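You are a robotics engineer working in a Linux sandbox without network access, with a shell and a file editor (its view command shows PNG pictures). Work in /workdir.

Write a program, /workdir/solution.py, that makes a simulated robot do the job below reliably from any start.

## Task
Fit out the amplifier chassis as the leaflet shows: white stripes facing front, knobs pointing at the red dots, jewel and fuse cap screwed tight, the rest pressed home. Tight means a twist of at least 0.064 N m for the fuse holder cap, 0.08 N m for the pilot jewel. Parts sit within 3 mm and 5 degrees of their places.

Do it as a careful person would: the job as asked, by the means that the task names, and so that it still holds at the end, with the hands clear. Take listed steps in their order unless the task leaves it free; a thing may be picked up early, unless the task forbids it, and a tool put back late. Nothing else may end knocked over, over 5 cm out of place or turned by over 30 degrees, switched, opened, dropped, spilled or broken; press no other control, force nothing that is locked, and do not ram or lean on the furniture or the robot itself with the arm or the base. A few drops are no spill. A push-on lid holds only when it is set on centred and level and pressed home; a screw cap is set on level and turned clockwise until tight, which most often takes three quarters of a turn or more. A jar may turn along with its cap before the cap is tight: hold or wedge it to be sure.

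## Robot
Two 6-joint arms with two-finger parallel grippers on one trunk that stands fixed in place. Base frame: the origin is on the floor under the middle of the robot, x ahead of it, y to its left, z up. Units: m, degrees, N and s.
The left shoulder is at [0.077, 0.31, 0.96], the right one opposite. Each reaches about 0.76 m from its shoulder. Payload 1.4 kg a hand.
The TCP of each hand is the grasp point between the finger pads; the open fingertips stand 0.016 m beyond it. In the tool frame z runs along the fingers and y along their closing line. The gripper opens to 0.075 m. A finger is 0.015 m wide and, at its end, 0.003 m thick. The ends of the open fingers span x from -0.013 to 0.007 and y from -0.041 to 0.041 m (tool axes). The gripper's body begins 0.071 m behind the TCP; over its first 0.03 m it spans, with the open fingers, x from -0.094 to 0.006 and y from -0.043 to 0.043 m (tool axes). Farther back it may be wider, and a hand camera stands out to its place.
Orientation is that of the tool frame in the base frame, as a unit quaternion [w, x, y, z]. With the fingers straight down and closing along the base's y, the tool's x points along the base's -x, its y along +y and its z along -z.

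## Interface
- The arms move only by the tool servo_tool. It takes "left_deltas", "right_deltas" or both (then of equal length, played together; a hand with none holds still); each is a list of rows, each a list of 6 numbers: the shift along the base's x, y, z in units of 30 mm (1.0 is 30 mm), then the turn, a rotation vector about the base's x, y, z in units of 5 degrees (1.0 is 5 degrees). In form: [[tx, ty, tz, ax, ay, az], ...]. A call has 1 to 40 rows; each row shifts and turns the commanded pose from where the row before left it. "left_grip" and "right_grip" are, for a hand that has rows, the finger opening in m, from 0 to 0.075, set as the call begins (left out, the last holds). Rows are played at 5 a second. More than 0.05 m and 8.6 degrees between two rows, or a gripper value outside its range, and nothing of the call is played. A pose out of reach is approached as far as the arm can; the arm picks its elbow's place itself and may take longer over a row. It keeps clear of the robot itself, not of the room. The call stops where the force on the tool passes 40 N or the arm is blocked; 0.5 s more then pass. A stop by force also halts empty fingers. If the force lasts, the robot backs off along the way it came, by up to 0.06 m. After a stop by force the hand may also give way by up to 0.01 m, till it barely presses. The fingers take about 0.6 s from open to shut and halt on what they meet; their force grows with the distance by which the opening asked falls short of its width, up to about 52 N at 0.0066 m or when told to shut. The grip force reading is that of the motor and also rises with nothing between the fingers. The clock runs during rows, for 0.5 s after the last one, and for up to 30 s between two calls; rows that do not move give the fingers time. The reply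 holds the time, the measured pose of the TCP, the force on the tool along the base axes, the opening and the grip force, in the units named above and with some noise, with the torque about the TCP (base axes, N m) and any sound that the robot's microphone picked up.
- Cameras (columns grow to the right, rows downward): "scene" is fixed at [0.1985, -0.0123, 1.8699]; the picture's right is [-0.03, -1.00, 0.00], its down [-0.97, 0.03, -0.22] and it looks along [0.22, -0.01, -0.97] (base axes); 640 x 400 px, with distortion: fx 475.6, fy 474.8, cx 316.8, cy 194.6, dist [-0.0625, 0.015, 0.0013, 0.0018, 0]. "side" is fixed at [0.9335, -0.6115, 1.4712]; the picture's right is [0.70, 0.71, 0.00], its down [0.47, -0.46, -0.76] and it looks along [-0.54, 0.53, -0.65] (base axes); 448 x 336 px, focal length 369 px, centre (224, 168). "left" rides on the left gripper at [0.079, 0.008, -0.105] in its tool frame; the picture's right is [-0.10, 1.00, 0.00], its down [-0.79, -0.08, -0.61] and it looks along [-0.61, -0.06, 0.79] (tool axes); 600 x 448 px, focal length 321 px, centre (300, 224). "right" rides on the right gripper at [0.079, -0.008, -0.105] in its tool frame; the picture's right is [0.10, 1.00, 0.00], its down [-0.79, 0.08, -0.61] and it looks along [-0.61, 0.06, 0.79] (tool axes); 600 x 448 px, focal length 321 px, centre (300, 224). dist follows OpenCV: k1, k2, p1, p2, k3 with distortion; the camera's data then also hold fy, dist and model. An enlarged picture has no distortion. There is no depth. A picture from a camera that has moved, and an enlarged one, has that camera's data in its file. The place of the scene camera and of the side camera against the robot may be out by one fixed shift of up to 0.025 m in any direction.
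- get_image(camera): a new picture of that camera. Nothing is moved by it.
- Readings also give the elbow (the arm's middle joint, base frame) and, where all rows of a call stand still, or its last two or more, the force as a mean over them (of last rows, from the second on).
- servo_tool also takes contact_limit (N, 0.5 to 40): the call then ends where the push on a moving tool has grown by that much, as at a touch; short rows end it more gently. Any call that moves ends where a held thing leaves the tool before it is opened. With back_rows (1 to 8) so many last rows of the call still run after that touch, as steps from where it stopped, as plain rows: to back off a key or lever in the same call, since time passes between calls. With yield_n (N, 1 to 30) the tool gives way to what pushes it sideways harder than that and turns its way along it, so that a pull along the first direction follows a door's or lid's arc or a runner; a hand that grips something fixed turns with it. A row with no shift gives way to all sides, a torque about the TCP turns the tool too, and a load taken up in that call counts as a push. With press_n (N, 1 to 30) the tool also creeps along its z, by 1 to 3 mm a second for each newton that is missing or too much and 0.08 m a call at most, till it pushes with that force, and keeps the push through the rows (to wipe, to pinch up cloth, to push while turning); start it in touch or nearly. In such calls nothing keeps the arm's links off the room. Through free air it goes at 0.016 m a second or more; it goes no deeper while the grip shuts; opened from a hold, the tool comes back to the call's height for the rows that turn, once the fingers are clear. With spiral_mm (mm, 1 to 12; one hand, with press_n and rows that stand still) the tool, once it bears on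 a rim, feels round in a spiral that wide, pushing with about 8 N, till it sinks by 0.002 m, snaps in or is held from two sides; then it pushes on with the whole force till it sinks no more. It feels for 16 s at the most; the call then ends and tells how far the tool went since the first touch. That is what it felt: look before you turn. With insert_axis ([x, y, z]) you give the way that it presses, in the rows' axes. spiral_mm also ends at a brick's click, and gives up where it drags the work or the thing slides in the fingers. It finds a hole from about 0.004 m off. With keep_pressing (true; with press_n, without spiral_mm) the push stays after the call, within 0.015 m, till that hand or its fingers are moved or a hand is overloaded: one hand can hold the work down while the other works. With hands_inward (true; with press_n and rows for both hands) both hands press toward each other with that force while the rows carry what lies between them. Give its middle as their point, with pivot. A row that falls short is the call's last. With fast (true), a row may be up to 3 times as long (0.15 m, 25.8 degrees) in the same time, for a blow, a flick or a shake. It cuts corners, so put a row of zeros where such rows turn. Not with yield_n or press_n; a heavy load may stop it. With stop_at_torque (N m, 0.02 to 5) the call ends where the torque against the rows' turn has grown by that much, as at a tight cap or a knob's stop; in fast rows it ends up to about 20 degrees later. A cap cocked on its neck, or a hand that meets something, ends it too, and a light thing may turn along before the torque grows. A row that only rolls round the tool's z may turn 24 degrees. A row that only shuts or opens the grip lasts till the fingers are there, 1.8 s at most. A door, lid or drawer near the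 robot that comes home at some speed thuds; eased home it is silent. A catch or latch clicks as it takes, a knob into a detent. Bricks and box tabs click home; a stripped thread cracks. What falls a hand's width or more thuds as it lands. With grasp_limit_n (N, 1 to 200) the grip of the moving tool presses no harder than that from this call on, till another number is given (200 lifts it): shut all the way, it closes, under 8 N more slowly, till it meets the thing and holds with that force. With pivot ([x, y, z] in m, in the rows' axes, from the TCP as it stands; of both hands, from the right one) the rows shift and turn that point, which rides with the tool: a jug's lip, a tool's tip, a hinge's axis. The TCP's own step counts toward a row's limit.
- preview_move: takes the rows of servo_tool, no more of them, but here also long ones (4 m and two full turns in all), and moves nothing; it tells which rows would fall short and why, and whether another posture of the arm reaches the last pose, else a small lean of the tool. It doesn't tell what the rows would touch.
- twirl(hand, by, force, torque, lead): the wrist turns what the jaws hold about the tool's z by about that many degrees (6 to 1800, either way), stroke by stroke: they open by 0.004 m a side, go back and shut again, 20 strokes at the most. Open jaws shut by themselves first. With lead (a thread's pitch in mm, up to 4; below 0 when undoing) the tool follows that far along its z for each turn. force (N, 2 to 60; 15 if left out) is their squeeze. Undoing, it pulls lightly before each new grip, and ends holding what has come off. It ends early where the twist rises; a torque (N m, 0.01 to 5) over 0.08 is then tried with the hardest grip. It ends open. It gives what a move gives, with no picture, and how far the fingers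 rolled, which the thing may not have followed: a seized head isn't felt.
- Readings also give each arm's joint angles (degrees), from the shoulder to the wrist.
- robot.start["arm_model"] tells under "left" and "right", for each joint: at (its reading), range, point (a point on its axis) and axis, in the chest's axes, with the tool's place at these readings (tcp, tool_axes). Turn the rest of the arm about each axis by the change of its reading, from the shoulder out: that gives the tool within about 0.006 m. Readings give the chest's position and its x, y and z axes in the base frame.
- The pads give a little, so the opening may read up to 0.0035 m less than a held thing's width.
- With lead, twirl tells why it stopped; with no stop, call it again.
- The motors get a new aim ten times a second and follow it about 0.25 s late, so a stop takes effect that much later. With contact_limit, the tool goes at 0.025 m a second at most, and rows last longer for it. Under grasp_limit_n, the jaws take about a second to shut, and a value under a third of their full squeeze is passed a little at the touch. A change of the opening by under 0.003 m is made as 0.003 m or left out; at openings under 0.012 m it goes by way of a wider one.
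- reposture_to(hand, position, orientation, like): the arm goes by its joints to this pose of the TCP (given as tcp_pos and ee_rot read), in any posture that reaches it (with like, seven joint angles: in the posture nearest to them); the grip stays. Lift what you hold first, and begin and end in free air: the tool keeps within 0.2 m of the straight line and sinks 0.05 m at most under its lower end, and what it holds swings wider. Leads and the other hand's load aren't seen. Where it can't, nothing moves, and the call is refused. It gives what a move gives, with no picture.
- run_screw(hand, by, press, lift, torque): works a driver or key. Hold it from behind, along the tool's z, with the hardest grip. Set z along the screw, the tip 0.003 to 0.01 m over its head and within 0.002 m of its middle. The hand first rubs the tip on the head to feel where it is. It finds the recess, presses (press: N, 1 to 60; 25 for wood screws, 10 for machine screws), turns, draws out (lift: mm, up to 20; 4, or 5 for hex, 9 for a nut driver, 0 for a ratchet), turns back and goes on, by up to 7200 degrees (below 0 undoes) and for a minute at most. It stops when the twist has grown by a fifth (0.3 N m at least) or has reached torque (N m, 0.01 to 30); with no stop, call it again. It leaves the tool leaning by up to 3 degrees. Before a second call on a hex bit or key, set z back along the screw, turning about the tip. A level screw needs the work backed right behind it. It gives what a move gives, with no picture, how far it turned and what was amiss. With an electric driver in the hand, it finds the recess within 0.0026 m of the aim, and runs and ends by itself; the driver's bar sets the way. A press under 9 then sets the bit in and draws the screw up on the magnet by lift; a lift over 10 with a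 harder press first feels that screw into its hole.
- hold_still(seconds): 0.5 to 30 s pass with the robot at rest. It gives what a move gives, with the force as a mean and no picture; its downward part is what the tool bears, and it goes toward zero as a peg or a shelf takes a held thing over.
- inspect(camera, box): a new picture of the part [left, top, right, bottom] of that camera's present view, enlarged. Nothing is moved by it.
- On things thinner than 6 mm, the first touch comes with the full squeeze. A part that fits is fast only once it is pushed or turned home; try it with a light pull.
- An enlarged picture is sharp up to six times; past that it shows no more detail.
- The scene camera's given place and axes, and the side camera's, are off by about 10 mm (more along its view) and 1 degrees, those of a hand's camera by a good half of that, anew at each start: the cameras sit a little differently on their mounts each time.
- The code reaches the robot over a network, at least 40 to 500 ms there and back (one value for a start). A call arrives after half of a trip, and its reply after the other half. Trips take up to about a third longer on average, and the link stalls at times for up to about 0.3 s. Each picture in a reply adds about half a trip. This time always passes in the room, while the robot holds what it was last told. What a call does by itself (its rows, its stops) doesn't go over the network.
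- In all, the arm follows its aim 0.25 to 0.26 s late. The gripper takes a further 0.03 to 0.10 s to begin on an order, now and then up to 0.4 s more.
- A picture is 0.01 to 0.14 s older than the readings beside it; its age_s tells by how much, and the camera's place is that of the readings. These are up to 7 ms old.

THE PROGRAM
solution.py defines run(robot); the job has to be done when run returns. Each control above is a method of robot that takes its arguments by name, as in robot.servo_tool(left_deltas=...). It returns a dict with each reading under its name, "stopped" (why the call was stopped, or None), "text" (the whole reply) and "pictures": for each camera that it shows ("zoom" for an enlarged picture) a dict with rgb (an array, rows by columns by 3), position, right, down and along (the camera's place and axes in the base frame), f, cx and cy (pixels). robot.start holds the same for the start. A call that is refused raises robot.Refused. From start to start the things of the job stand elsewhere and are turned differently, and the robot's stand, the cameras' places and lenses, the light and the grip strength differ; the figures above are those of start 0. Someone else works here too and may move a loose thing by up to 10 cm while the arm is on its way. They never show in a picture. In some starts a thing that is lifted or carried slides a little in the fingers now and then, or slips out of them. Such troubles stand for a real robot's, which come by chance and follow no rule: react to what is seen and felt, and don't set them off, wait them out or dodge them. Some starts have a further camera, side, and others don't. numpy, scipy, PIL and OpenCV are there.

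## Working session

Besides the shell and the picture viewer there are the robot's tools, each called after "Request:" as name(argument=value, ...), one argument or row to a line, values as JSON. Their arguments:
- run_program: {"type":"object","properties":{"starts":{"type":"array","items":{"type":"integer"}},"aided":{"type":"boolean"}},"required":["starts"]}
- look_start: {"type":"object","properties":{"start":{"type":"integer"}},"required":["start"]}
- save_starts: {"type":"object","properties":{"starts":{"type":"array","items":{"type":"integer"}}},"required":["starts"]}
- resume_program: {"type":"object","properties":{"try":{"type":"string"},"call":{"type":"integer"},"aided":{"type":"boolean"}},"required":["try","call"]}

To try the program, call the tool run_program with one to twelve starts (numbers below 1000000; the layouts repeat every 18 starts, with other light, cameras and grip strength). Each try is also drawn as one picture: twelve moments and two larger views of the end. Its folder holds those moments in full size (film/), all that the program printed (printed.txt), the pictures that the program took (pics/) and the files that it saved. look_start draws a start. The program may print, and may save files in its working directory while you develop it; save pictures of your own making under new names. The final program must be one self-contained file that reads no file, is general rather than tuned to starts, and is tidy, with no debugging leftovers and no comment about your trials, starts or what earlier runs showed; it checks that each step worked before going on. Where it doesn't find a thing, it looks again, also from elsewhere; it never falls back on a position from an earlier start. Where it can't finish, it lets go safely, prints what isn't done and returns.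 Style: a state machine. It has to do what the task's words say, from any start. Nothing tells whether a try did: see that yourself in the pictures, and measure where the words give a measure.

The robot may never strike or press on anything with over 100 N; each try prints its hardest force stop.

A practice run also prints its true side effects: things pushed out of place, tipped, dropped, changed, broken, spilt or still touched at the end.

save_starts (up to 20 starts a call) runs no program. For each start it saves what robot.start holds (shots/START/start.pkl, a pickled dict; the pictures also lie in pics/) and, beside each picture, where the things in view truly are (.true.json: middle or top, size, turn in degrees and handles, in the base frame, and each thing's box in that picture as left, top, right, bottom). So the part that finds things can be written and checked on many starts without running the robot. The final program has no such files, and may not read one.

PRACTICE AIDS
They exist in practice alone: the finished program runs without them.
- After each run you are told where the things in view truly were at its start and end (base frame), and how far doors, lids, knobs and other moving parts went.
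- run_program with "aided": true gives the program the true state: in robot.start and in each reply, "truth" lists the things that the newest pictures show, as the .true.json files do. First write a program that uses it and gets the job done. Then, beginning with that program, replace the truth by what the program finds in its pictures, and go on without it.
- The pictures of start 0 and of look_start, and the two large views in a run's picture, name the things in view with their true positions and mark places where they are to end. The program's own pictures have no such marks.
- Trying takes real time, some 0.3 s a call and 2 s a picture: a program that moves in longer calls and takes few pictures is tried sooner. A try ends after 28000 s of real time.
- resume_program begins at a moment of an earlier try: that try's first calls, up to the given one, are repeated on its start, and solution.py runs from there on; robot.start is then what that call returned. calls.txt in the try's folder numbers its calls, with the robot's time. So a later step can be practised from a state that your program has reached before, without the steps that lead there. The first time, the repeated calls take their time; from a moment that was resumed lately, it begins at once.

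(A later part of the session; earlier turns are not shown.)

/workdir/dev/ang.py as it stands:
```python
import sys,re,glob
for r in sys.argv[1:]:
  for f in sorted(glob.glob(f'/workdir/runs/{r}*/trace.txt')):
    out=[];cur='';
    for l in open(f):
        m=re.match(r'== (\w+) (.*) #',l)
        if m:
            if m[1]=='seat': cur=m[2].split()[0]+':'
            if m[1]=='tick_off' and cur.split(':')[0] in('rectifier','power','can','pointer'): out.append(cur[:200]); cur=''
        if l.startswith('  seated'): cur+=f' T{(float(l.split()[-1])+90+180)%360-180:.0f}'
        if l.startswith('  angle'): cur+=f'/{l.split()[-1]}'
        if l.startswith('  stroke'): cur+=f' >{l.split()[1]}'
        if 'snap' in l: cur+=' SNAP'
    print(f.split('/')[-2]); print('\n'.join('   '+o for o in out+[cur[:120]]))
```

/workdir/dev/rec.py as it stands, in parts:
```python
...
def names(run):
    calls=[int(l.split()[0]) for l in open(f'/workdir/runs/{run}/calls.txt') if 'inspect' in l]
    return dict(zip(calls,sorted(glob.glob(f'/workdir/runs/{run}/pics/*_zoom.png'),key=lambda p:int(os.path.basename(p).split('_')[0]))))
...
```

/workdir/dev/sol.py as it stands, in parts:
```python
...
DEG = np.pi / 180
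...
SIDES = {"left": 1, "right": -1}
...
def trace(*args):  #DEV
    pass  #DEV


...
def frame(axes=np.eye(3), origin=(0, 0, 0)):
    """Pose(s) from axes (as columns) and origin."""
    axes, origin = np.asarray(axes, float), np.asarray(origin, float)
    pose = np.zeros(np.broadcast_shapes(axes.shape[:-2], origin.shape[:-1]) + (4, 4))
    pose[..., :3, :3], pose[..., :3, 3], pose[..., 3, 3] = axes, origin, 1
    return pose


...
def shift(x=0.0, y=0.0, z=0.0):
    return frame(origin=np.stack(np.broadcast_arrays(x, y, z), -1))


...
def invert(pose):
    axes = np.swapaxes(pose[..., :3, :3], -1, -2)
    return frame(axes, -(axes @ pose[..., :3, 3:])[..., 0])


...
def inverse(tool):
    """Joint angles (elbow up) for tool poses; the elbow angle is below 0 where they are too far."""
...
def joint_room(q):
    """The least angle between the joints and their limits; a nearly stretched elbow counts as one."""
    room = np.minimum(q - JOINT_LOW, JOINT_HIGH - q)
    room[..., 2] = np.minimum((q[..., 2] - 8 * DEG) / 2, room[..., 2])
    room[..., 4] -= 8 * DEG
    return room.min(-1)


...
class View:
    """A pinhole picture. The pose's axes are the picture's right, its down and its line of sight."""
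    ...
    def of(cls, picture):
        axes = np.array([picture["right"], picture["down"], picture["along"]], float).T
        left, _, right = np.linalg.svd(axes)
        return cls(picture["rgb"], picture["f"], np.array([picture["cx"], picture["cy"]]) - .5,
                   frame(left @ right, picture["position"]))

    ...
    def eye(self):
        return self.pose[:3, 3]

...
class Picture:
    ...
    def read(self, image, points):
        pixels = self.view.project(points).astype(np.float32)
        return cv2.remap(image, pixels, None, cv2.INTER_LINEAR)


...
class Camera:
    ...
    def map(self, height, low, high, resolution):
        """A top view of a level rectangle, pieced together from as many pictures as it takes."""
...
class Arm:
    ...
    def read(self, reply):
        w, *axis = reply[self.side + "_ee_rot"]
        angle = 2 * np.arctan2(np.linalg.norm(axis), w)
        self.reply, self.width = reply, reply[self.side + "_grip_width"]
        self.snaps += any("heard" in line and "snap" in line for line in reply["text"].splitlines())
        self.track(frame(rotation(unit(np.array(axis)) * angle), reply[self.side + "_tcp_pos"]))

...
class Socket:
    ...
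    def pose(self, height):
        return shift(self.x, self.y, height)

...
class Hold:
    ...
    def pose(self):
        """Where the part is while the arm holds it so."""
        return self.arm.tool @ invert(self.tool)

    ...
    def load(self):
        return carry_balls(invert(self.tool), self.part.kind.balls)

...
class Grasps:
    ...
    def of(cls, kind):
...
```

View /workdir/dev/v/a.png

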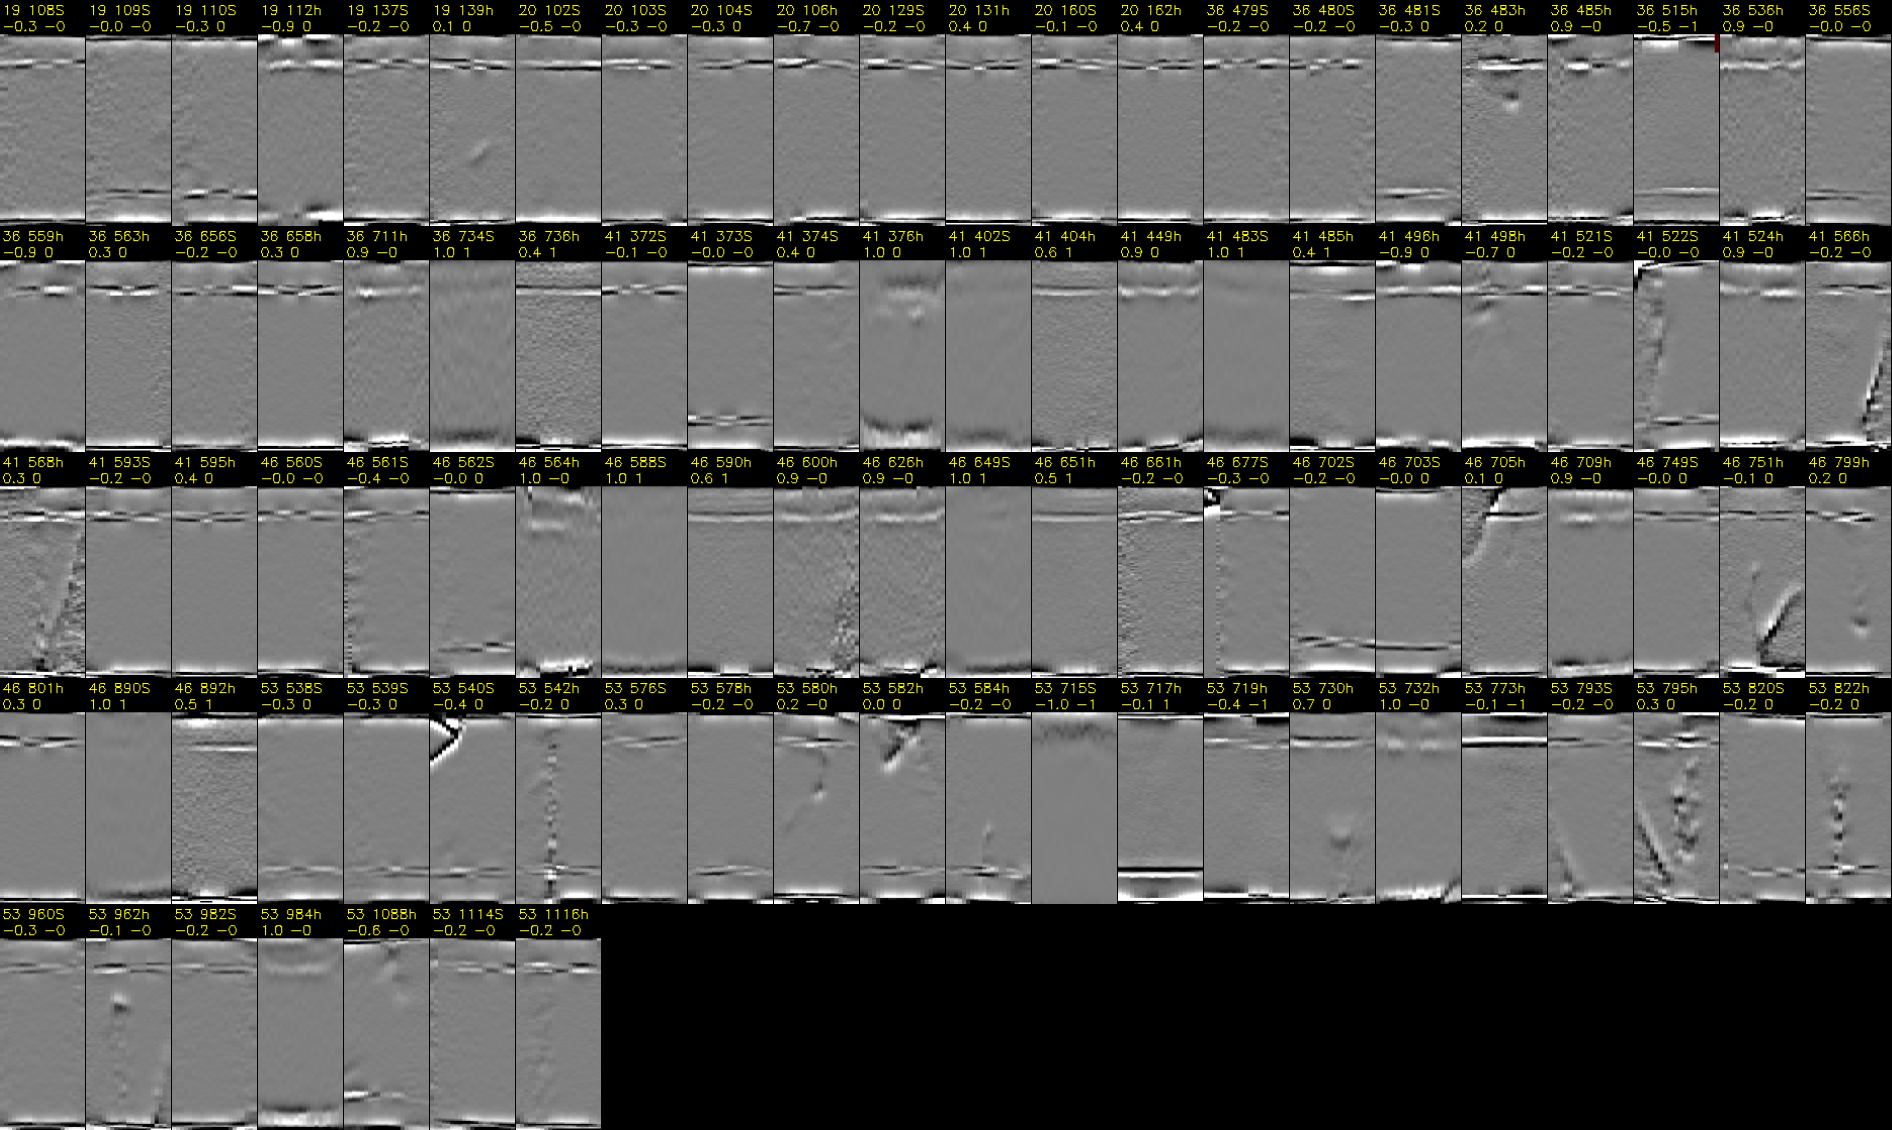

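```bash
cd /workdir/dev; cat > sh3.py <<'EOF'
import pickle,numpy as np
rows=pickle.load(open('sh2.pkl','rb'))
out=[]
for run,n,c,look,up,u,h in rows:
    rip=np.abs(u[:-6]+u[6:]-2*u[3:-3])  # index i -> z=(i+3)*.5
    a=np.median(rip[11:22].max(0)); b=np.median(rip[::-1][11:22].max(0))
    out.append(f"{run}.{n}{c} {look:.1f} {np.log((a+.02)/(b+.02)):.1f}")
for i in range(0,len(out),11): print(' | '.join(out[i:i+11]))
EOF
python3 sh3.py
```

```text
19.108S -0.3 1.6 | 19.109S -0.0 -1.4 | 19.110S -0.3 -1.6 | 19.112h -0.9 1.9 | 19.137S -0.2 1.6 | 19.139h 0.1 1.9 | 20.102S -0.5 2.6 | 20.103S -0.3 2.2 | 20.104S -0.3 2.0 | 20.106h -0.7 1.8 | 20.129S -0.2 2.2
20.131h 0.4 2.0 | 20.160S -0.1 2.1 | 20.162h 0.4 2.0 | 36.479S -0.2 1.7 | 36.480S -0.2 1.9 | 36.481S -0.3 -1.6 | 36.483h 0.2 2.2 | 36.485h 0.9 1.3 | 36.515h -0.5 -1.5 | 36.536h 0.9 1.5 | 36.556S -0.0 -1.4
36.559h -0.9 1.7 | 36.563h 0.3 2.1 | 36.656S -0.2 1.6 | 36.658h 0.3 2.6 | 36.711h 0.9 1.1 | 36.734S 1.0 -0.1 | 36.736h 0.4 1.3 | 41.372S -0.1 2.3 | 41.373S -0.0 -2.1 | 41.374S 0.4 2.0 | 41.376h 1.0 -0.4
41.402S 1.0 -0.2 | 41.404h 0.6 1.3 | 41.449h 0.9 1.7 | 41.483S 1.0 -0.4 | 41.485h 0.4 1.3 | 41.496h -0.9 2.5 | 41.498h -0.7 2.3 | 41.521S -0.2 2.1 | 41.522S -0.0 -1.6 | 41.524h 0.9 1.5 | 41.566h -0.2 1.7
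41.568h 0.3 1.2 | 41.593S -0.2 2.3 | 41.595h 0.4 2.3 | 46.560S -0.0 1.8 | 46.561S -0.4 1.7 | 46.562S -0.0 -1.6 | 46.564h 1.0 0.6 | 46.588S 1.0 -0.2 | 46.590h 0.6 1.6 | 46.600h 0.9 1.2 | 46.626h 0.9 0.8
46.649S 1.0 -0.1 | 46.651h 0.5 1.7 | 46.661h -0.2 1.8 | 46.677S -0.3 1.9 | 46.702S -0.2 -2.0 | 46.703S -0.0 -2.4 | 46.705h 0.1 1.9 | 46.709h 0.9 1.2 | 46.749S -0.0 1.9 | 46.751h -0.1 1.2 | 46.799h 0.2 2.3
46.801h 0.3 2.3 | 46.890S 1.0 -0.0 | 46.892h 0.5 1.1 | 53.538S -0.3 -1.6 | 53.539S -0.3 -1.4 | 53.540S -0.4 -1.4 | 53.542h -0.2 -1.5 | 53.576S 0.3 1.6 | 53.578h -0.2 -1.8 | 53.580h 0.2 1.8 | 53.582h 0.0 -0.8
53.584h -0.2 -1.8 | 53.715S -1.0 1.1 | 53.717h -0.1 -3.4 | 53.719h -0.4 1.6 | 53.730h 0.7 2.0 | 53.732h 1.0 1.0 | 53.773h -0.1 3.0 | 53.793S -0.2 1.1 | 53.795h 0.3 1.6 | 53.820S -0.2 -1.7 | 53.822h -0.2 -2.0
53.960S -0.3 1.4 | 53.962h -0.1 1.6 | 53.982S -0.2 1.6 | 53.984h 1.0 -0.5 | 53.1088h -0.6 -1.2 | 53.1114S -0.2 1.7 | 53.1116h -0.2 1.9
```

```bash
cd /workdir; for s in 36 39 41 46 50 53; do echo "--- $s"; grep -n "^!!" runs/030_start$s/trace.txt | cut -c1-110 | head -14; done; grep -n "" runs/030_start46/trace.txt | sed -n '/#45[0-9] /,/#48[0-9] /p' | cut -c1-190 | head -50
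```

```text
--- 36
240:!! Trouble the fingers missed the part #276
441:!! Trouble no clear way for the arm #501
480:!! Trouble something is in the hand's way #545
668:!! Trouble the fingers missed the part #763
--- 39
165:!! Trouble the fingers missed the part #200
526:!! Trouble the fingers missed the part #568
--- 41
382:!! Trouble the part can't go in as it is held #462
422:!! Stopped stopped in row 2 (right hand): the arm was blocked; the commanded pose is now the measured one 
605:!! Trouble the part stayed behind #731
733:!! Trouble the fingers missed the part #879
--- 46
405:!! Trouble something is in the hand's way #456
418:!! Trouble something is in the hand's way #471
431:!! Trouble something is in the hand's way #486
538:!! Stopped stopped in row 3 (right hand): the held thing left the tool; the commanded pose is now the meas
768:!! Trouble the part does not go in #870
--- 50
--- 53
464:!! Trouble the part can't go in as it is held #555
586:!! Trouble the part does not go in #694
663:!! Stopped stopped in row 19 (right hand): the held thing left the tool; the commanded pose is now the mea
790:!! Trouble the part does not go in #939
815:!! Stopped stopped in row 5 (right hand): the held thing left the tool; the commanded pose is now the meas
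1098:!! Stopped stopped in row 1 (left hand): the force on the tool passed its limit at 40 N (the readings are
1314:!! Stopped stopped in row 1 (right hand): the force on the tool passed its limit at 40 N (the readings ar
398:== choose preamp tube #452 t=838
399:plan preamp tube [-246.  308.  -47.] left slant 90 tool [-10.   0.  28.] roll -0.00 start 1.14 total 5.53 via [-210.  -50.  -48.] [-0.9  0.5  0. ]
400:== pick preamp tube #452 t=838
401:  refit preamp tube [-244.8  308.4  -47.6] ax [-0.03 -1.    0.  ] e0.29 c0.49 s1.00 moved [ 1.   0.4 -0.1] 2d ERR [1.2 0.4 0.4] tilt 90/90 yaw -90.0
402:  seen preamp tube [-246.2  308.7  -46.8] ax [-0.03 -1.    0.01] e0.48 c0.49 s1.00 moved [-1.4  0.3  0.8] 1d ERR [-0.2  0.7  1.2] tilt 89/90 yaw -90.0
403:    approach 36 off [-2.4  5.1 16.5  0.5  1.2  3.8]
404:    approach 23 off [-9.2  5.4 27.5  0.5  1.2  3.8]
405:!! Trouble something is in the hand's way #456
406:== recover preamp tube #456 t=851
407:== survey preamp tube #458 t=854
408:  drift 64 [[-0.2, -0.0], [-0.2, -0.1]]
409:== choose preamp tube #466 t=858
410:  refit preamp tube [-245.8  307.9  -47.6] ax [ 0. -1.  0.] e0.25 c0.46 s1.00 moved [-1.  -0.5  0. ] 2d ERR [ 0.2 -0.1  0.4] tilt 90/90 yaw -90.0
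411:  seen preamp tube [-244.2  307.8  -47.1] ax [-0.01 -1.    0.01] e0.21 c0.57 s1.00 moved [ 1.5 -0.   0.5] 1d ERR [ 1.8 -0.2  0.9] tilt 90/90 yaw -90.0
412:plan preamp tube [-246.  308.  -48.] left slant 90 tool [-10.   0.  28.] roll -0.00 start 3.09 total 7.48 via [-210.  -50.  -48.] [-0.9  0.5  0. ]
413:== pick preamp tube #467 t=858
414:  refit preamp tube [-244.4  308.6  -47.6] ax [-0.02 -1.    0.  ] e0.26 c0.52 s1.00 moved [ 1.4  0.7 -0. ] 1d ERR [1.6 0.6 0.4] tilt 90/90 yaw -90.0
415:  seen preamp tube [-246.   309.   -46.7] ax [-0.03 -1.    0.01] e0.48 c0.49 s1.00 moved [-1.6  0.4  0.9] 2d ERR [0.  1.  1.3] tilt 89/90 yaw -90.0
416:    approach 36 off [-3.4  4.5 14.8  0.6  1.1  3.4]
417:    approach 23 off [-9.9  4.3 25.8  0.5  1.   3.2]
418:!! Trouble something is in the hand's way #471
419:== recover preamp tube #471 t=873
420:== survey preamp tube #473 t=876
421:  drift 64 [[-0.2, -0.0], [-0.2, -0.1]]
422:== choose preamp tube #481 t=881
```

```bash
cd /workdir; sed -n '452,457p' runs/030_start46/calls.txt | cut -c1-400; sed -n '432,452p' runs/030_start46/trace.txt | cut -c1-190; ls runs/030_start46 | head -20; sed -n 1,75p src/10_kin.py
```

```text
452 841.8 s inspect
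453 847.2 s servo_tool
454 847.6 s inspect
455 849.6 s servo_tool
456 850.9 s servo_tool
457 852.1 s servo_tool
== recover preamp tube #486 t=895
== survey preamp tube #488 t=898
  drift 64 [[-0.2, -0.0], [-0.2, -0.1]]
== choose preamp tube #496 t=902
  refit preamp tube [-245.9  307.9  -47.6] ax [-0. -1.  0.] e0.25 c0.44 s1.00 moved [-0.3 -1.1 -0.1] 1d ERR [ 0.1 -0.1  0.4] tilt 90/90 yaw -90.0
  seen preamp tube [-245.9  307.8  -47.4] ax [-0.   -1.    0.01] e0.26 c0.44 s1.00 moved [-0.1 -0.1  0.2] 1d ERR [ 0.1 -0.2  0.6] tilt 90/90 yaw -90.0
plan preamp tube [-246.  308.  -48.] left slant 90 tool [-10.   0.  28.] roll -0.00 start 4.55 total 8.94 via [-210.  -50.  -48.] [-0.9  0.5  0. ]
== pick preamp tube #497 t=902
  refit preamp tube [-245.6  308.4  -47.6] ax [-0.01 -1.   -0.  ] e0.30 c0.52 s1.00 moved [ 0.3  0.6 -0. ] 1d ERR [0.4 0.4 0.4] tilt 90/90 yaw -90.0
  seen preamp tube [-245.7  308.8  -47.2] ax [-0. -1.  0.] e0.47 c0.55 s1.00 moved [-0.1  0.4  0.4] 1d ERR [0.3 0.8 0.8] tilt 90/90 yaw -90.0
    approach 36 off [-1.3 -0.7  0.1  0.   0.2 -0.1]
    approach 23 off [ 1.   0.6  0.7  0.1 -0.1 -0. ]
    approach 11 off [ 1.4  1.1  1.4  0.1 -0.3 -0.1]
    approach 0 off [-0.2  1.   2.5  0.1 -0.2 -0. ]
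  grip 56.2 of 57.0 off [-0.3  0.9  2.   0.3  0.3  0.3]
== put_down preamp tube #507 t=925
    approach 20 off [ 1.2  0.1  1.2 -0.4 -0.3  0.4]
    approach 11 off [-0.5  0.5  1.1  0.2  0.1 -0.1]
    approach 4 off [ 0.2 -0.1 -0.   0.2  0.1 -0.1]
    approach 0 off [ 0.1  0.1  2.2 -0.  -0.  -0.1]
    approach -2 off [ 0.1  0.1  4.1 -0.  -0.  -0.1]
calls.txt
film
film.png
map1001.jpg
map1024.jpg
map1035.jpg
map1055.jpg
map1066.jpg
map1086.jpg
map214.jpg
map333.jpg
map418.jpg
map523.jpg
map54.jpg
map598.jpg
map621.jpg
map648.jpg
map659.jpg
map676.jpg
map701.jpg
# ---------------------------------------------------------------------------------------------
# Kinematics of one arm, from the point where its first axis is level with the shoulder
# ---------------------------------------------------------------------------------------------

SHOULDER, UPPER_ARM, WRIST, PALM, TCP_OFFSET = 0.02, 0.264, 0.074, 0.1663, 0.044
FOREARM, FOREARM_CRANK = np.hypot(0.245, 0.06), np.arctan2(0.06, 0.245)
# Joints: swivel, shoulder, elbow (0 = stretched), wrist pitch, wrist yaw, roll.
JOINT_LOW = np.array([-110, -40, 0, -88, -88, -118]) * DEG
JOINT_HIGH = np.array([110, 118, 161, 88, 88, 118]) * DEG
STIFFNESS = np.array([80, 80, 80, 10, 10, 10])
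MOST_GIVE = np.array([10, 11, 10, 11, 11, 11]) * DEG


def link_frames(q):
    """Frames of the six links and of the tool for joint angles q."""
    swivel = turn(2, q[..., 0])
    upper = swivel @ shift(x=SHOULDER) @ turn(1, q[..., 1])
    fore = upper @ shift(z=UPPER_ARM) @ turn(1, q[..., 2])
    pitch = fore @ shift(z=FOREARM) @ turn(1, q[..., 3] + FOREARM_CRANK)
    yaw = pitch @ shift(z=WRIST) @ turn(0, -q[..., 4])
    roll = yaw @ turn(2, q[..., 5])
    return swivel, upper, fore, pitch, yaw, roll, roll @ shift(TCP_OFFSET, 0, PALM)


def forward(q):
    return link_frames(q)[-1]


def inverse(tool):
    """Joint angles (elbow up) for tool poses; the elbow angle is below 0 where they are too far."""
    x, z = tool[..., :3, 0], tool[..., :3, 2]
    centre = tool[..., :3, 3] - PALM * z - TCP_OFFSET * x
    swivel = np.arctan2(centre[..., 1], centre[..., 0])
    out = np.stack([np.cos(swivel), np.sin(swivel), 0 * swivel], -1)
    dip = np.arctan2(-z[..., 2], (z * out).sum(-1))
    yaw = np.arcsin(np.clip(out[..., 0] * z[..., 1] - out[..., 1] * z[..., 0], -1, 1))
    reach = np.hypot(centre[..., 0], centre[..., 1]) - WRIST * np.cos(dip) - SHOULDER
    height = centre[..., 2] + WRIST * np.sin(dip)
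    cosine = (reach ** 2 + height ** 2 - UPPER_ARM ** 2 - FOREARM ** 2) / (2 * UPPER_ARM * FOREARM)
    elbow = np.where(cosine > 1, 1 - cosine, np.arccos(np.clip(cosine, -1, 1)))
    shoulder = np.arctan2(reach, height) - np.arctan2(FOREARM * np.sin(elbow), UPPER_ARM + FOREARM * np.cos(elbow))
    pitch = wrap(dip + np.pi / 2 - shoulder - elbow - FOREARM_CRANK)
    level = -out * np.sin(dip)[..., None] - UP * np.cos(dip)[..., None]
    roll = np.arctan2((np.cross(level, x) * z).sum(-1), (level * x).sum(-1))
    return np.stack([swivel, shoulder, elbow, pitch, yaw, roll], -1)


def jacobian(q):
    """The tool's shift and turn (rows) for a turn of each joint (columns)."""
    *links, tool = link_frames(q)
    axes = [links[0][..., :3, 2], *[link[..., :3, 1] for link in links[1:4]], -links[4][..., :3, 0], links[5][..., :3, 2]]
    return np.stack([np.concatenate([np.cross(axis, (tool - link)[..., :3, 3]), axis], -1)
                     for axis, link in zip(axes, links)], -1)


def joint_room(q):
    """The least angle between the joints and their limits; a nearly stretched elbow counts as one."""
    room = np.minimum(q - JOINT_LOW, JOINT_HIGH - q)
    room[..., 2] = np.minimum((q[..., 2] - 8 * DEG) / 2, room[..., 2])
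    room[..., 4] -= 8 * DEG
    return room.min(-1)


def gravity_torques(q):
    """Rough torque of the links' weight on each joint, in N m."""
    links = link_frames(q)
    weights = [(1, 13.0, (0, 0, 0.13)), (2, 10.0, (0, 0, 0.125)), (3, 4.4, (0, 0, 0.037)),
               (4, 4.0, (0, 0, 0.02)), (5, 6.4, (0.004, 0, 0.07))]
    axes = [links[0][..., :3, 2], *[link[..., :3, 1] for link in links[1:4]], -links[4][..., :3, 0], links[5][..., :3, 2]]
    torques = np.zeros(q.shape)
    for link, weight, centre in weights:
        at = carry(links[link], centre)
        for joint in range(1, link + 1):
            lever = at - links[joint][..., :3, 3]
            torques[..., joint] += weight * (lever[..., 0] * axes[joint][..., 1] - lever[..., 1] * axes[joint][..., 0])
```

```bash
cd /workdir/dev; cat > q1.py <<'EOF'
from rec import *
import json
run=sys.argv[1]
for n in map(int,sys.argv[2:]):
    p=names(run)[n]; j=json.load(open(p[:-4]+'.json'))
    v=View.of(dict(j,rgb=np.zeros((2,2,3))))
    side=j.get('camera','')
    for s in ('left','right'):
        sg=SIDES[s]
        R=np.array([[-.10*sg,1,0],[-.79,-.08*sg,-.61],[-.61,-.06*sg,.79]]).T
        u,_,w=np.linalg.svd(R); mount=frame(u@w,(.079,.008*sg,-.105))
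        tool=v.pose@invert(mount); q=inverse(invert(shift(.06,.3*sg,.96))@tool)
        if joint_room(q)>-.1: print(n,s,(q/DEG).round(),'tcp',tool[:3,3].round(3),'cam',v.eye.round(3),'z',tool[:3,2].round(2),'x',tool[:3,0].round(2))
EOF
python3 q1.py 030_start46 454 469 484 499; cd ..; sed -n '225,241p' runs/030_start36/trace.txt | cut -c1-170;  sed -n '432,442p;468,481p' runs/030_start36/trace.txt | cut -c1-170
```

```text
454 left [ 18.  -4. 141.  -2.  -8.  12.] tcp [0.312 0.368 0.812] cam [0.189 0.368 0.859] z [ 0.53  0.03 -0.85] x [-0.85 -0.06 -0.53]
469 left [ 18.  -4. 141.  -2.  -8.  12.] tcp [0.311 0.367 0.81 ] cam [0.188 0.367 0.857] z [ 0.53  0.03 -0.85] x [-0.85 -0.06 -0.53]
484 left [ 27.  -7. 143. -10. -11.  12.] tcp [0.32  0.405 0.826] cam [0.192 0.391 0.854] z [ 0.64  0.1  -0.76] x [-0.75 -0.14 -0.65]
499 left [ 12.  13. 118.  24.  -1.   9.] tcp [0.328 0.359 0.81 ] cam [0.23  0.362 0.897] z [ 0.2   0.02 -0.98] x [-0.98 -0.04 -0.2 ]
    rubbed [0. 0.] [ -0.9   1.  -10.2]
  felt [-0.9  1.   2.3]
  held power tube [ 59.6 -73.3  47. ] ax [-0.01  0.02  1.  ] e0.27 c0.71 s0.92 moved [-0.3 -0.7  0.1] 1d ERR [-0.4  0.7 -0. ] tilt 1/1 yaw -167.0
== inspect power tube #264 t=395
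  bearings left 13 [ 0.1  0.  -0.3  0.   0.  -0. ]
  seated power tube [ 59.9 -74.2  47.1] ax [-0.01 -0.    1.  ] e0.29 c0.80 s0.99 moved [-0.1 -0.2  0.6] 1d ERR [-0.1 -0.2  0.1] tilt 1/0 yaw -166.0
  stripe 0.15 at 67.2
  angle 140.0
== fasten power tube #267 t=397
  stroke -85 of -140 right slant 56 [-0.  1. 49.]
    approach 36 off [-0.2 -1.6  2.1 -0.1 -0.5  0.2]
    approach 23 off [ 1.  -1.2 -0.2  0.3  0.1 -0.1]
    approach 11 off [0.9 0.8 0.9 0.3 0.2 0. ]
    approach 0 off [-1.5 -0.1 -0.4 -0.1  0.1 -0.1]
  grip 40.0 of 28.4 off [-1.2  0.  -4.8 -0.2  0.3 -0.1]
!! Trouble the fingers missed the part #276
== recover power tube #276 t=412
    approach 0 off [-0.7 -0.8  0.2 -0.2  0.3 -0.2]
  grip 26.3 of 26.8 off [-0.6  0.4 -1.   0.2  0.2  0.2]
== put_down tube shield #493 t=716
    approach 20 off [ 0.1 -0.   0.8  0.1  0.4 -0.2]
    approach 11 off [-0.2 -0.9 -0.6  0.5 -0.1  0.2]
    approach 4 off [-0.7  0.6 -0.1 -0.3  0.1  0.1]
    approach 0 off [-0.6  0.5  1.9 -0.3  0.   0.1]
    approach -2 off [ 0.1  0.4  4.  -0.1 -0.7 -0.1]
== survey tube shield #501 t=730
!! Trouble no clear way for the arm #501
== recover tube shield #501 t=730
plan tube shield [  12. -280.  -28.] right slant 56 tool [-5.  0. 55.] roll -0.00 start 0.43 total 3.03 via [-210.    0.  -27.] [0. 0. 1.]
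== pick tube shield #534 t=771
  refit tube shield [  11.7 -279.8  -28.2] ax [-0.9  -0.43 -0.01] e0.31 c0.71 s1.00 moved [ 0.1 -0.1 -0.3] 1d ERR [-0.3  0.2 -0.2] tilt 91/90 yaw -65.0
  seen tube shield [  10.7 -280.5  -27.6] ax [-0.9  -0.43 -0.  ] e0.39 c0.44 s1.00 moved [-1.  -0.6  0.6] 1d ERR [-1.3 -0.5  0.4] tilt 90/90 yaw -65.0
    approach 36 off [-0.1 -2.   1.2  0.4  0.  -0.2]
    approach 23 off [-1.4  0.9  0.1 -0.3  0.1  0.3]
    approach 11 off [-0.1 -0.4 -0.4 -0.2  0.2 -0.1]
    approach 0 off [ 0.1  0.1  0.6 -0.2 -0.3  0. ]
  grip 26.3 of 26.8 off [ 0.2  0.1  0.7 -0.2 -0.3  0. ]
== put_down tube shield #542 t=787
    approach 20 off [ 5.8  6.  43.4 -0.1 -7.2  0.1]
    approach 11 off [12.2 18.2 50.6  3.6 -9.5  0.3]
!! Trouble something is in the hand's way #545
== recover tube shield #545 t=794
```

```bash
cd /workdir; python3 -c "
import cv2,glob,numpy as np
a=cv2.imread('start0/pics/000_side.png'); b=cv2.imread('start0/pics/000_scene.png')
a=cv2.resize(a,None,fx=2,fy=2,interpolation=cv2.INTER_CUBIC); b=cv2.resize(b,(1075,672),interpolation=cv2.INTER_CUBIC)
cv2.imwrite('dev/v/b.png',np.hstack([a[:672],b]))"
```

```text
(no output)
```

View /workdir/dev/v/b.png

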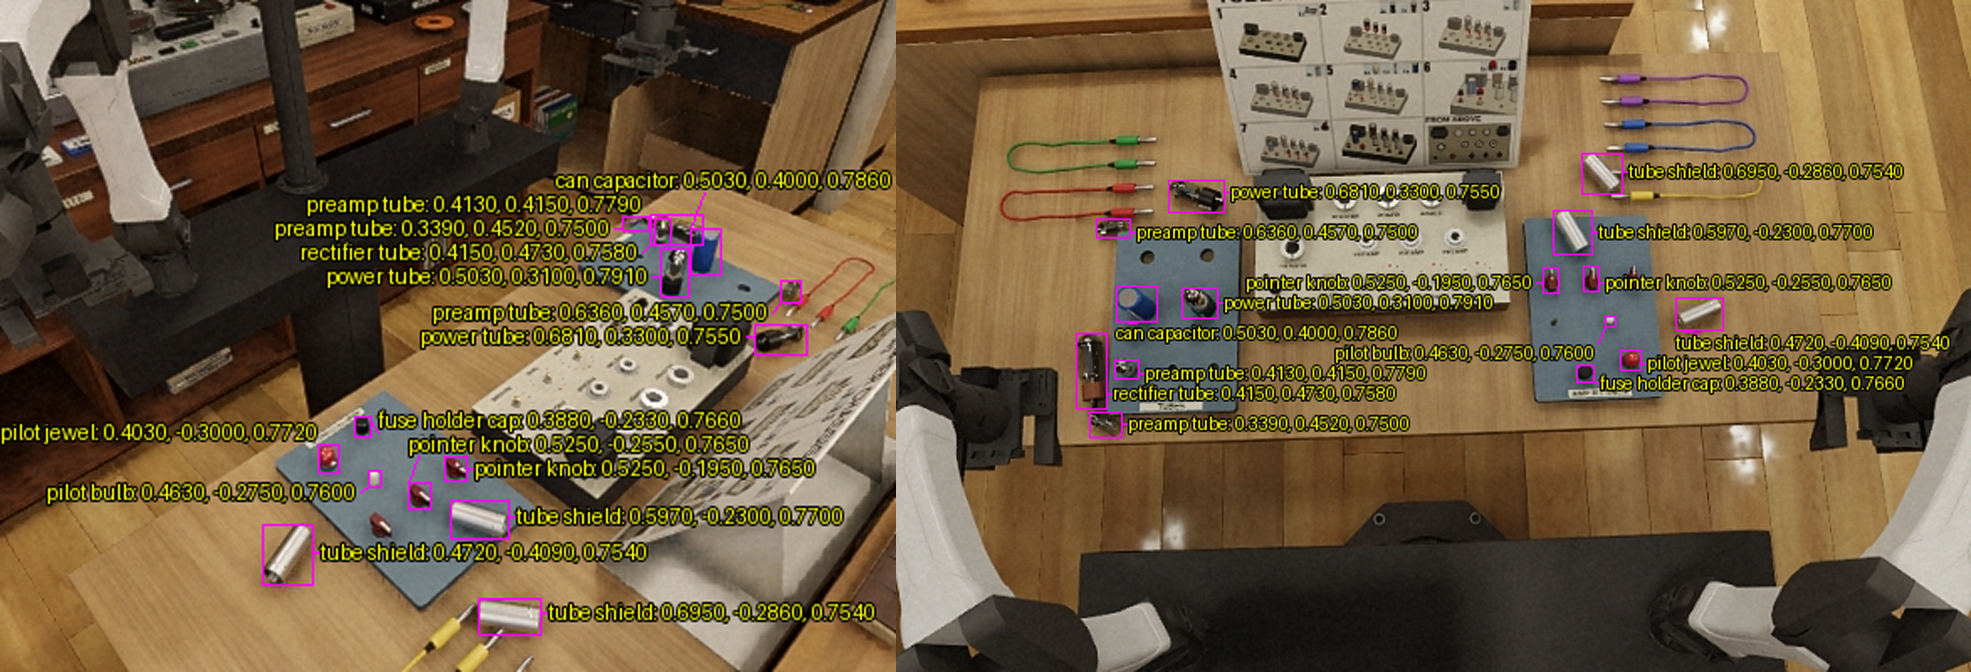

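```bash
cd /workdir; python3 - <<'EOF'
import re,glob,numpy as np
A=[]
for f in sorted(glob.glob('runs/030*/trace.txt')):
    L=open(f).read().splitlines()
    for i,l in enumerate(L):
        if l.startswith('  grip') and 'approach 0' in L[i-1]:
            v=lambda s:np.array(re.findall(r'-?\d+\.?\d*',s.split('off')[1]),float)
            w=re.findall(r'-?\d+\.?\d*',l.split('off')[0])
            A.append(np.r_[v(L[i-1])[:3],v(l)[:3],float(w[0])-float(w[1]),int(f[14:16]),i])
A=np.array(A); np.set_printoptions(precision=1,suppress=True,linewidth=150)
print(len(A)); print('before rms',np.sqrt((A[:,:3]**2).mean(0)),'after',np.sqrt((A[:,3:6]**2).mean(0)))
print(A[(np.linalg.norm(A[:,3:6],axis=1)>2.8)|(abs(A[:,6]+.5)>1.5)])
EOF
sed -n '272,277p' runs/030_start36/calls.txt;  sed -n '196,201p' runs/030_start39/calls.txt; sed -n '158,165p' runs/030_start39/trace.txt | cut -c1-150
```

```text
219
before rms [0.8 0.9 0.9] after [0.8 0.6 1.3]
[[  -1.5   -0.1   -0.4   -1.2    0.    -4.8   11.6   36.   238. ]
 [   0.3    1.5    1.6   -0.7    0.2   -5.7   -0.7   36.   267. ]
 [  -0.7    0.    -0.7    0.6   -0.9   -0.4   -5.2   36.   666. ]
 [  -0.4    1.5   -0.8    0.6    0.2   -3.    -1.5   39.   133. ]
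 [   2.     1.5    0.3   -1.3   -0.1   -4.7   12.2   39.   163. ]
 [   1.7   -0.5    0.8    0.9    0.4   -2.9   -1.    39.   269. ]
 [   1.6    0.4   -0.4   -1.2    0.3   -2.8   -1.    39.   329. ]
 [   0.8    0.5    1.     1.5    0.6   -2.4   -1.    39.   419. ]
 [  -0.9    0.9    0.    -1.2    1.1   -4.5   12.2   39.   524. ]
 [  -0.6   -0.9   -0.3    0.     1.    -4.    12.4   41.   731. ]
 [   0.2    0.     3.5    0.2    1.3   -0.7    1.6   41.   766. ]
 [   0.5   -0.9    0.1   -0.5    0.4   -3.7    1.5   46.   246. ]
 [  -1.3    0.6    0.5   -0.7    0.4   -3.2   -0.5   50.   255. ]
 [   0.7   -1.4    0.2   -0.    -0.4   -2.9    0.4   50.   347. ]
 [   0.8   -0.7    0.8   -1.    -0.3   -2.9    1.3   50.   446. ]
 [   0.6    0.3    1.7   -0.5   -0.2   -3.3   -0.8   53.   130. ]
 [   0.7    1.     0.7   -0.6    0.3   -3.     2.    53.   208. ]
 [   0.6   -1.5   -0.6    0.5    0.7   -3.1    2.    53.   223. ]
 [  -1.     0.    -0.7    0.2    0.4   -1.7    1.6   53.   286. ]
 [  -0.7    0.1   -1.8    1.7    0.5   -2.8    0.2   53.  1199. ]]
272 407.9 s servo_tool
273 408.9 s servo_tool
274 409.9 s servo_tool
275 410.7 s servo_tool
276 411.5 s servo_tool
277 412.3 s servo_tool
196 305.1 s servo_tool
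197 306.2 s servo_tool
198 307.3 s servo_tool
199 308.2 s servo_tool
200 309.2 s servo_tool
201 310.1 s servo_tool
== fasten rectifier tube #193 t=300
  stroke 11 of 11 left slant 35 [-1.  0. 59.]
    approach 36 off [-2.6  0.1  1.1  0.1  0.4  0. ]
    approach 23 off [ 2.3 -0.   1.5 -0.2 -0.7  0.1]
    approach 11 off [ 0.3  0.8 -0.9  0.  -0.3  0. ]
    approach 0 off [2.  1.5 0.3 0.  0.1 0.1]
  grip 49.0 of 36.8 off [-1.3 -0.1 -4.7 -0.1  0.4 -0.2]
!! Trouble the fingers missed the part #200
```

```bash
cd /workdir; sed -n '370,384p;408,428p;596,612p' runs/030_start41/trace.txt | cut -c1-200; sed -n '452,465p' runs/030_start53/trace.txt | cut -c1-200
```

```text
plan tube shield [  -0. -278.  -28.] right slant 56 tool [-5.  0. 55.] roll -0.00 start 0.44 total 2.13 direct
== pick tube shield #447 t=649
  refit tube shield [  -0.3 -278.6  -28.3] ax [-0.93 -0.37 -0.01] e0.28 c0.71 s1.00 moved [ 0.  -0.2 -0.6] 1d ERR [-0.3 -0.6 -0.3] tilt 90/90 yaw -68.0
  seen tube shield [  -1.1 -279.4  -27.7] ax [-0.92 -0.38  0.01] e0.32 c0.50 s1.00 moved [-0.8 -0.8  0.6] 1d ERR [-1.1 -1.4  0.3] tilt 90/90 yaw -68.0
    approach 36 off [-0.9 -0.1  1.7  0.4 -0.4 -0.1]
    approach 23 off [-0.1 -0.7 -0.9 -0.3  0.2 -0.1]
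    approach 11 off [ 0.4 -1.1 -0.6 -0.5  0.4 -0. ]
    approach 0 off [-1.1  0.4  0.6 -0.1  0.3 -0.1]
  grip 26.2 of 26.8 off [ 0.1  0.9  0.   0.1 -0.3  0.2]
== seat tube shield #457 t=664
  bearings left 14 [-0. -0.  0.  0.  0.  0.]
  held tube shield [ -2.3 -41.1 109.9] ax [ 0.02 -0.03  1.  ] e0.29 c0.49 s0.99 moved [-0.8  0.6  1.2] 2d ERR [-1.3  2.9  1.9] tilt 2/1 yaw 138.0
!! Trouble the part can't go in as it is held #462
== recover tube shield #462 t=673
== put_down tube shield #465 t=680
  seen tube shield [  14.4 -435.   -43.5] ax [1.   0.02 0.01] e0.42 c0.54 s1.00 moved [-1.4 -0.2  0.8] 0d ERR [-1.6 -1.   0.5] tilt 90/90 yaw 1.0
== choose tube shield #496 t=719
plan tube shield [  16. -435.  -44.] right slant 110 tool [-6.  0. 38.] roll -0.00 start 0.45 total 3.90 via [-210.    0.  -45.] [-0.9  0.5  0. ]
== pick tube shield #496 t=719
  refit tube shield [  15.9 -434.7  -44.2] ax [1.   0.02 0.01] e0.24 c0.66 s1.00 moved [0.1 0.2 0. ] 0d ERR [-0.1 -0.7 -0.2] tilt 89/90 yaw 1.0
  seen tube shield [  15.  -434.5  -43. ] ax [1.   0.02 0.  ] e0.23 c0.76 s1.00 moved [-0.9  0.2  1.3] 1d ERR [-1.  -0.5  1. ] tilt 90/90 yaw 1.0
    approach 36 off [ 0.3 -0.8  2.3  0.  -0.2 -0.2]
    approach 23 off [-0.2  0.1 -0.7  0.1 -0.1  0. ]
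    approach 11 off [ 0.9 -0.1 -0.  -0.  -0.2  0.1]
    approach 0 off [-0.8 -0.4  0.9  0.1  0.3  0.1]
  grip 26.4 of 26.8 off [ 0.5 -0.5  0.6  0.  -0.2 -0.3]
== put_down tube shield #505 t=731
    approach 20 off [11.7  8.  41.8  3.1 -2.6 -0.7]
   >>> # 508 ['heard: thud']
!! Stopped stopped in row 2 (right hand): the arm was blocked; the commanded pose is now the measured one #509
== recover tube shield #509 t=740
== survey tube shield #511 t=742
  drift 63 [[0.0, 0.0], [0.1, 0.0]]
  gone tube shield e-0.00 c-0.62 s1.00
  search tube shield [-183.8   44.4  -43.6] ax [-0.82  0.57 -0.03] e0.25 c0.55 s1.00 ERR [0.2 0.4 0.4] tilt 92/90 yaw -125.0
  search tube shield [-118.9   -9.3  -43.7] ax [-0.27 -0.96 -0.03] e0.21 c0.57 s0.94 ERR [ 3.1 -0.3  0.3] tilt 92/90 yaw 163.0
plan can capacitor [-82. 350. -12.] left slant 21 tool [-0.  0. 37.] roll 0.00 start 0.05 total 0.23 direct
== pick can capacitor #721 t=1048
  refit can capacitor [-82.4 350.6 -12. ] ax [0. 0. 1.] e0.29 c0.71 s1.00 moved [-0.2  0.4  0. ] 0d ERR [-0.4  0.6  0. ] tilt 0/0 yaw -90.0
  seen can capacitor [-81.6 351.  -12.2] ax [-0.01 -0.01  1.  ] e0.40 c0.63 s1.00 moved [ 0.8  0.4 -0.2] 3d ERR [ 0.4  1.  -0.2] tilt 1/0 yaw -90.0
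    approach 36 off [ 1.  -1.3  2.3  0.2 -0.3  0.3]
    approach 23 off [-1.8 -1.7 -1.6 -0.1  0.3 -0.2]
    approach 11 off [-0.6  0.3 -1.2 -0.1  0.3 -0.1]
    approach 0 off [-0.9  0.7  0.8 -0.1  0.4 -0.1]
  grip 33.7 of 34.8 off [-0.9  0.6 -1.9 -0.   0.  -0. ]
!! Trouble the part stayed behind #731
== recover can capacitor #731 t=1063
== survey can capacitor #733 t=1065
  drift 64 [[0.0, 0.0], [0.1, 0.0]]
  gone can capacitor e0.00 c-0.94 s1.00
  search can capacitor [-37.7 355.1 -24.5] ax [ 0.97  0.23 -0.  ] e0.38 c0.73 s1.00 ERR [ 0.3  1.1 -2.5] tilt 90/90 yaw -77.0
== choose can capacitor #742 t=1069
  refit can capacitor [-38.1 354.8 -24.4] ax [0.98 0.22 0.  ] e0.22 c0.82 s1.00 moved [-0.4 -0.3  0. ] 0d ERR [-0.1  0.8 -2.4] tilt 90/90 yaw -77.0
plan tube shield [-201. -509.  -44.] right slant 80 tool [-10.   0.  42.] roll -0.17 start 0.94 total 2.68 direct
== pick tube shield #540 t=728
  refit tube shield [-200.7 -508.1  -43.5] ax [ 0.95 -0.3   0.03] e0.14 c0.54 s1.00 moved [-0.   0.5  0.8] 2d ERR [0.3 0.9 0.5] tilt 88/90 yaw -108.0
  seen tube shield [-201.  -509.5  -43.1] ax [ 0.95 -0.3   0.06] e0.12 c0.68 s1.00 moved [-0.3 -1.4  0.4] 1d ERR [ 0.  -0.5  0.9] tilt 87/90 yaw -108.0
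    approach 36 off [-1.3  0.8 -3.9  0.1  0.7 -0.1]
    approach 23 off [ 1.6 -0.6  5.1 -0.2 -0.3 -0.1]
    approach 11 off [ 1.9 -0.1  3.3 -0.4 -0.6 -0. ]
    approach 0 off [-0.2  1.2 -0.5  0.2  0.2  0.4]
  grip 26.4 of 26.8 off [ 0.8 -0.7  0.5 -0.  -0.1 -0.1]
== seat tube shield #550 t=743
  bearings left 16 [ 0.   0.2 -0.   0.  -0.   0. ]
  held tube shield [ -4.   19.  108.9] ax [ 0.08 -0.    1.  ] e0.18 c0.31 s0.99 moved [-0.8  0.  -0.2] 5d ERR [-0.   1.  -0.1] tilt 5/177 yaw -56.0
!! Trouble the part can't go in as it is held #555
== recover tube shield #555 t=752
```

```bash
cd /workdir/dev; python3 ang.py 030 | cut -c1-250 | head -40
```

```text
030_start36
   rectifier: T-137/140.0 >-85 T138/140.0 >-85 T53/57.5 >-55 SNAP T-2/-2.3
   power: T19/20.0 >-20 SNAP T-1/-0.2
   power: T-76/140.0 >-85 T-87/140.0 >-100 T172/140.0 >-100 T73/140.0 >-100 T-26/-27.2 >27 SNAP T0/-0.2
   tube: SNAP
030_start39
   rectifier: T-111/140.0 >-100 T149/140.0 >-100 T49/52.9 >-53 SNAP T-4/-3.6 >4 T-4/-3.9 >8 T-4/-3.4 >11 T-4/-3.5 >13 T-4/-
030_start41
   rectifier: T-37/-37.6 >38 SNAP T1/0.6
   power: T13/14.4 >-14 SNAP T-1/-1.3
   power: T-38/-40.5 >40 SNAP T1/1.3
   can: T-97/140.0 >-130 T134/140.0 >-130 T5/6.0 >-6 SNAP T-1/-2.5
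   pointer: SNAP T0/0.2
   pointer: SNAP T-1/-0.9
   pointer: >39 SNAP T-1/-2.1
   
030_start46
   rectifier: T105/140.0 >-90 T15/15.2 >-15 SNAP T0/-0.9
   power: T21/23.2 >-23 SNAP T-1/-2.3
   power: T-94/140.0 >-80 T-148/140.0 >-80 T172/140.0 >-80 T97/140.0 >-80 T40/42.3 >-42 SNAP T-2/-2.6
   tube:
030_start50
   rectifier: T-95/140.0 >-85 T-178/140.0 >-85 T98/140.0 >-85 T14/14.9 >-15 SNAP T-1/-0.9
   power: T-96/140.0 >-70 T-166/140.0 >-70 T123/140.0 >-70 T55/59.4 >-50 T4/4.3 >-4 SNAP T1/1.3
   power: T-50/-54.0 >54 SNAP T4/3.2 >-3 T4/3.3 >-7 T4/3.6 >-10 T4/3.5 >-14 T4/3.3 >-13 T4/3.3 >-13 T4/3.5 >-14 T4/3.5 >-14
030_start53
   rectifier: T-76/140.0 >-80 T-155/140.0 >-80 T126/140.0 >-80 T68/140.0 >-80 T4/4.3 >-4 SNAP T0/0.8
   power: T-35/-38.5 >39 SNAP T4/3.6 >-4 T4/3.3 >-7 T4/2.7
   power: T15/15.1 >-15 SNAP T0/0.6
   can: T-22/-34.7 >35 SNAP T12/13.8 >-14 T-1/-3.1 >3 T2/3.3 >-3 T-1/-2.5
   pointer: SNAP T0/0.2
   pointer: SNAP T-1/-0.1
   pointer: SNAP T-1/-1.3
   
```

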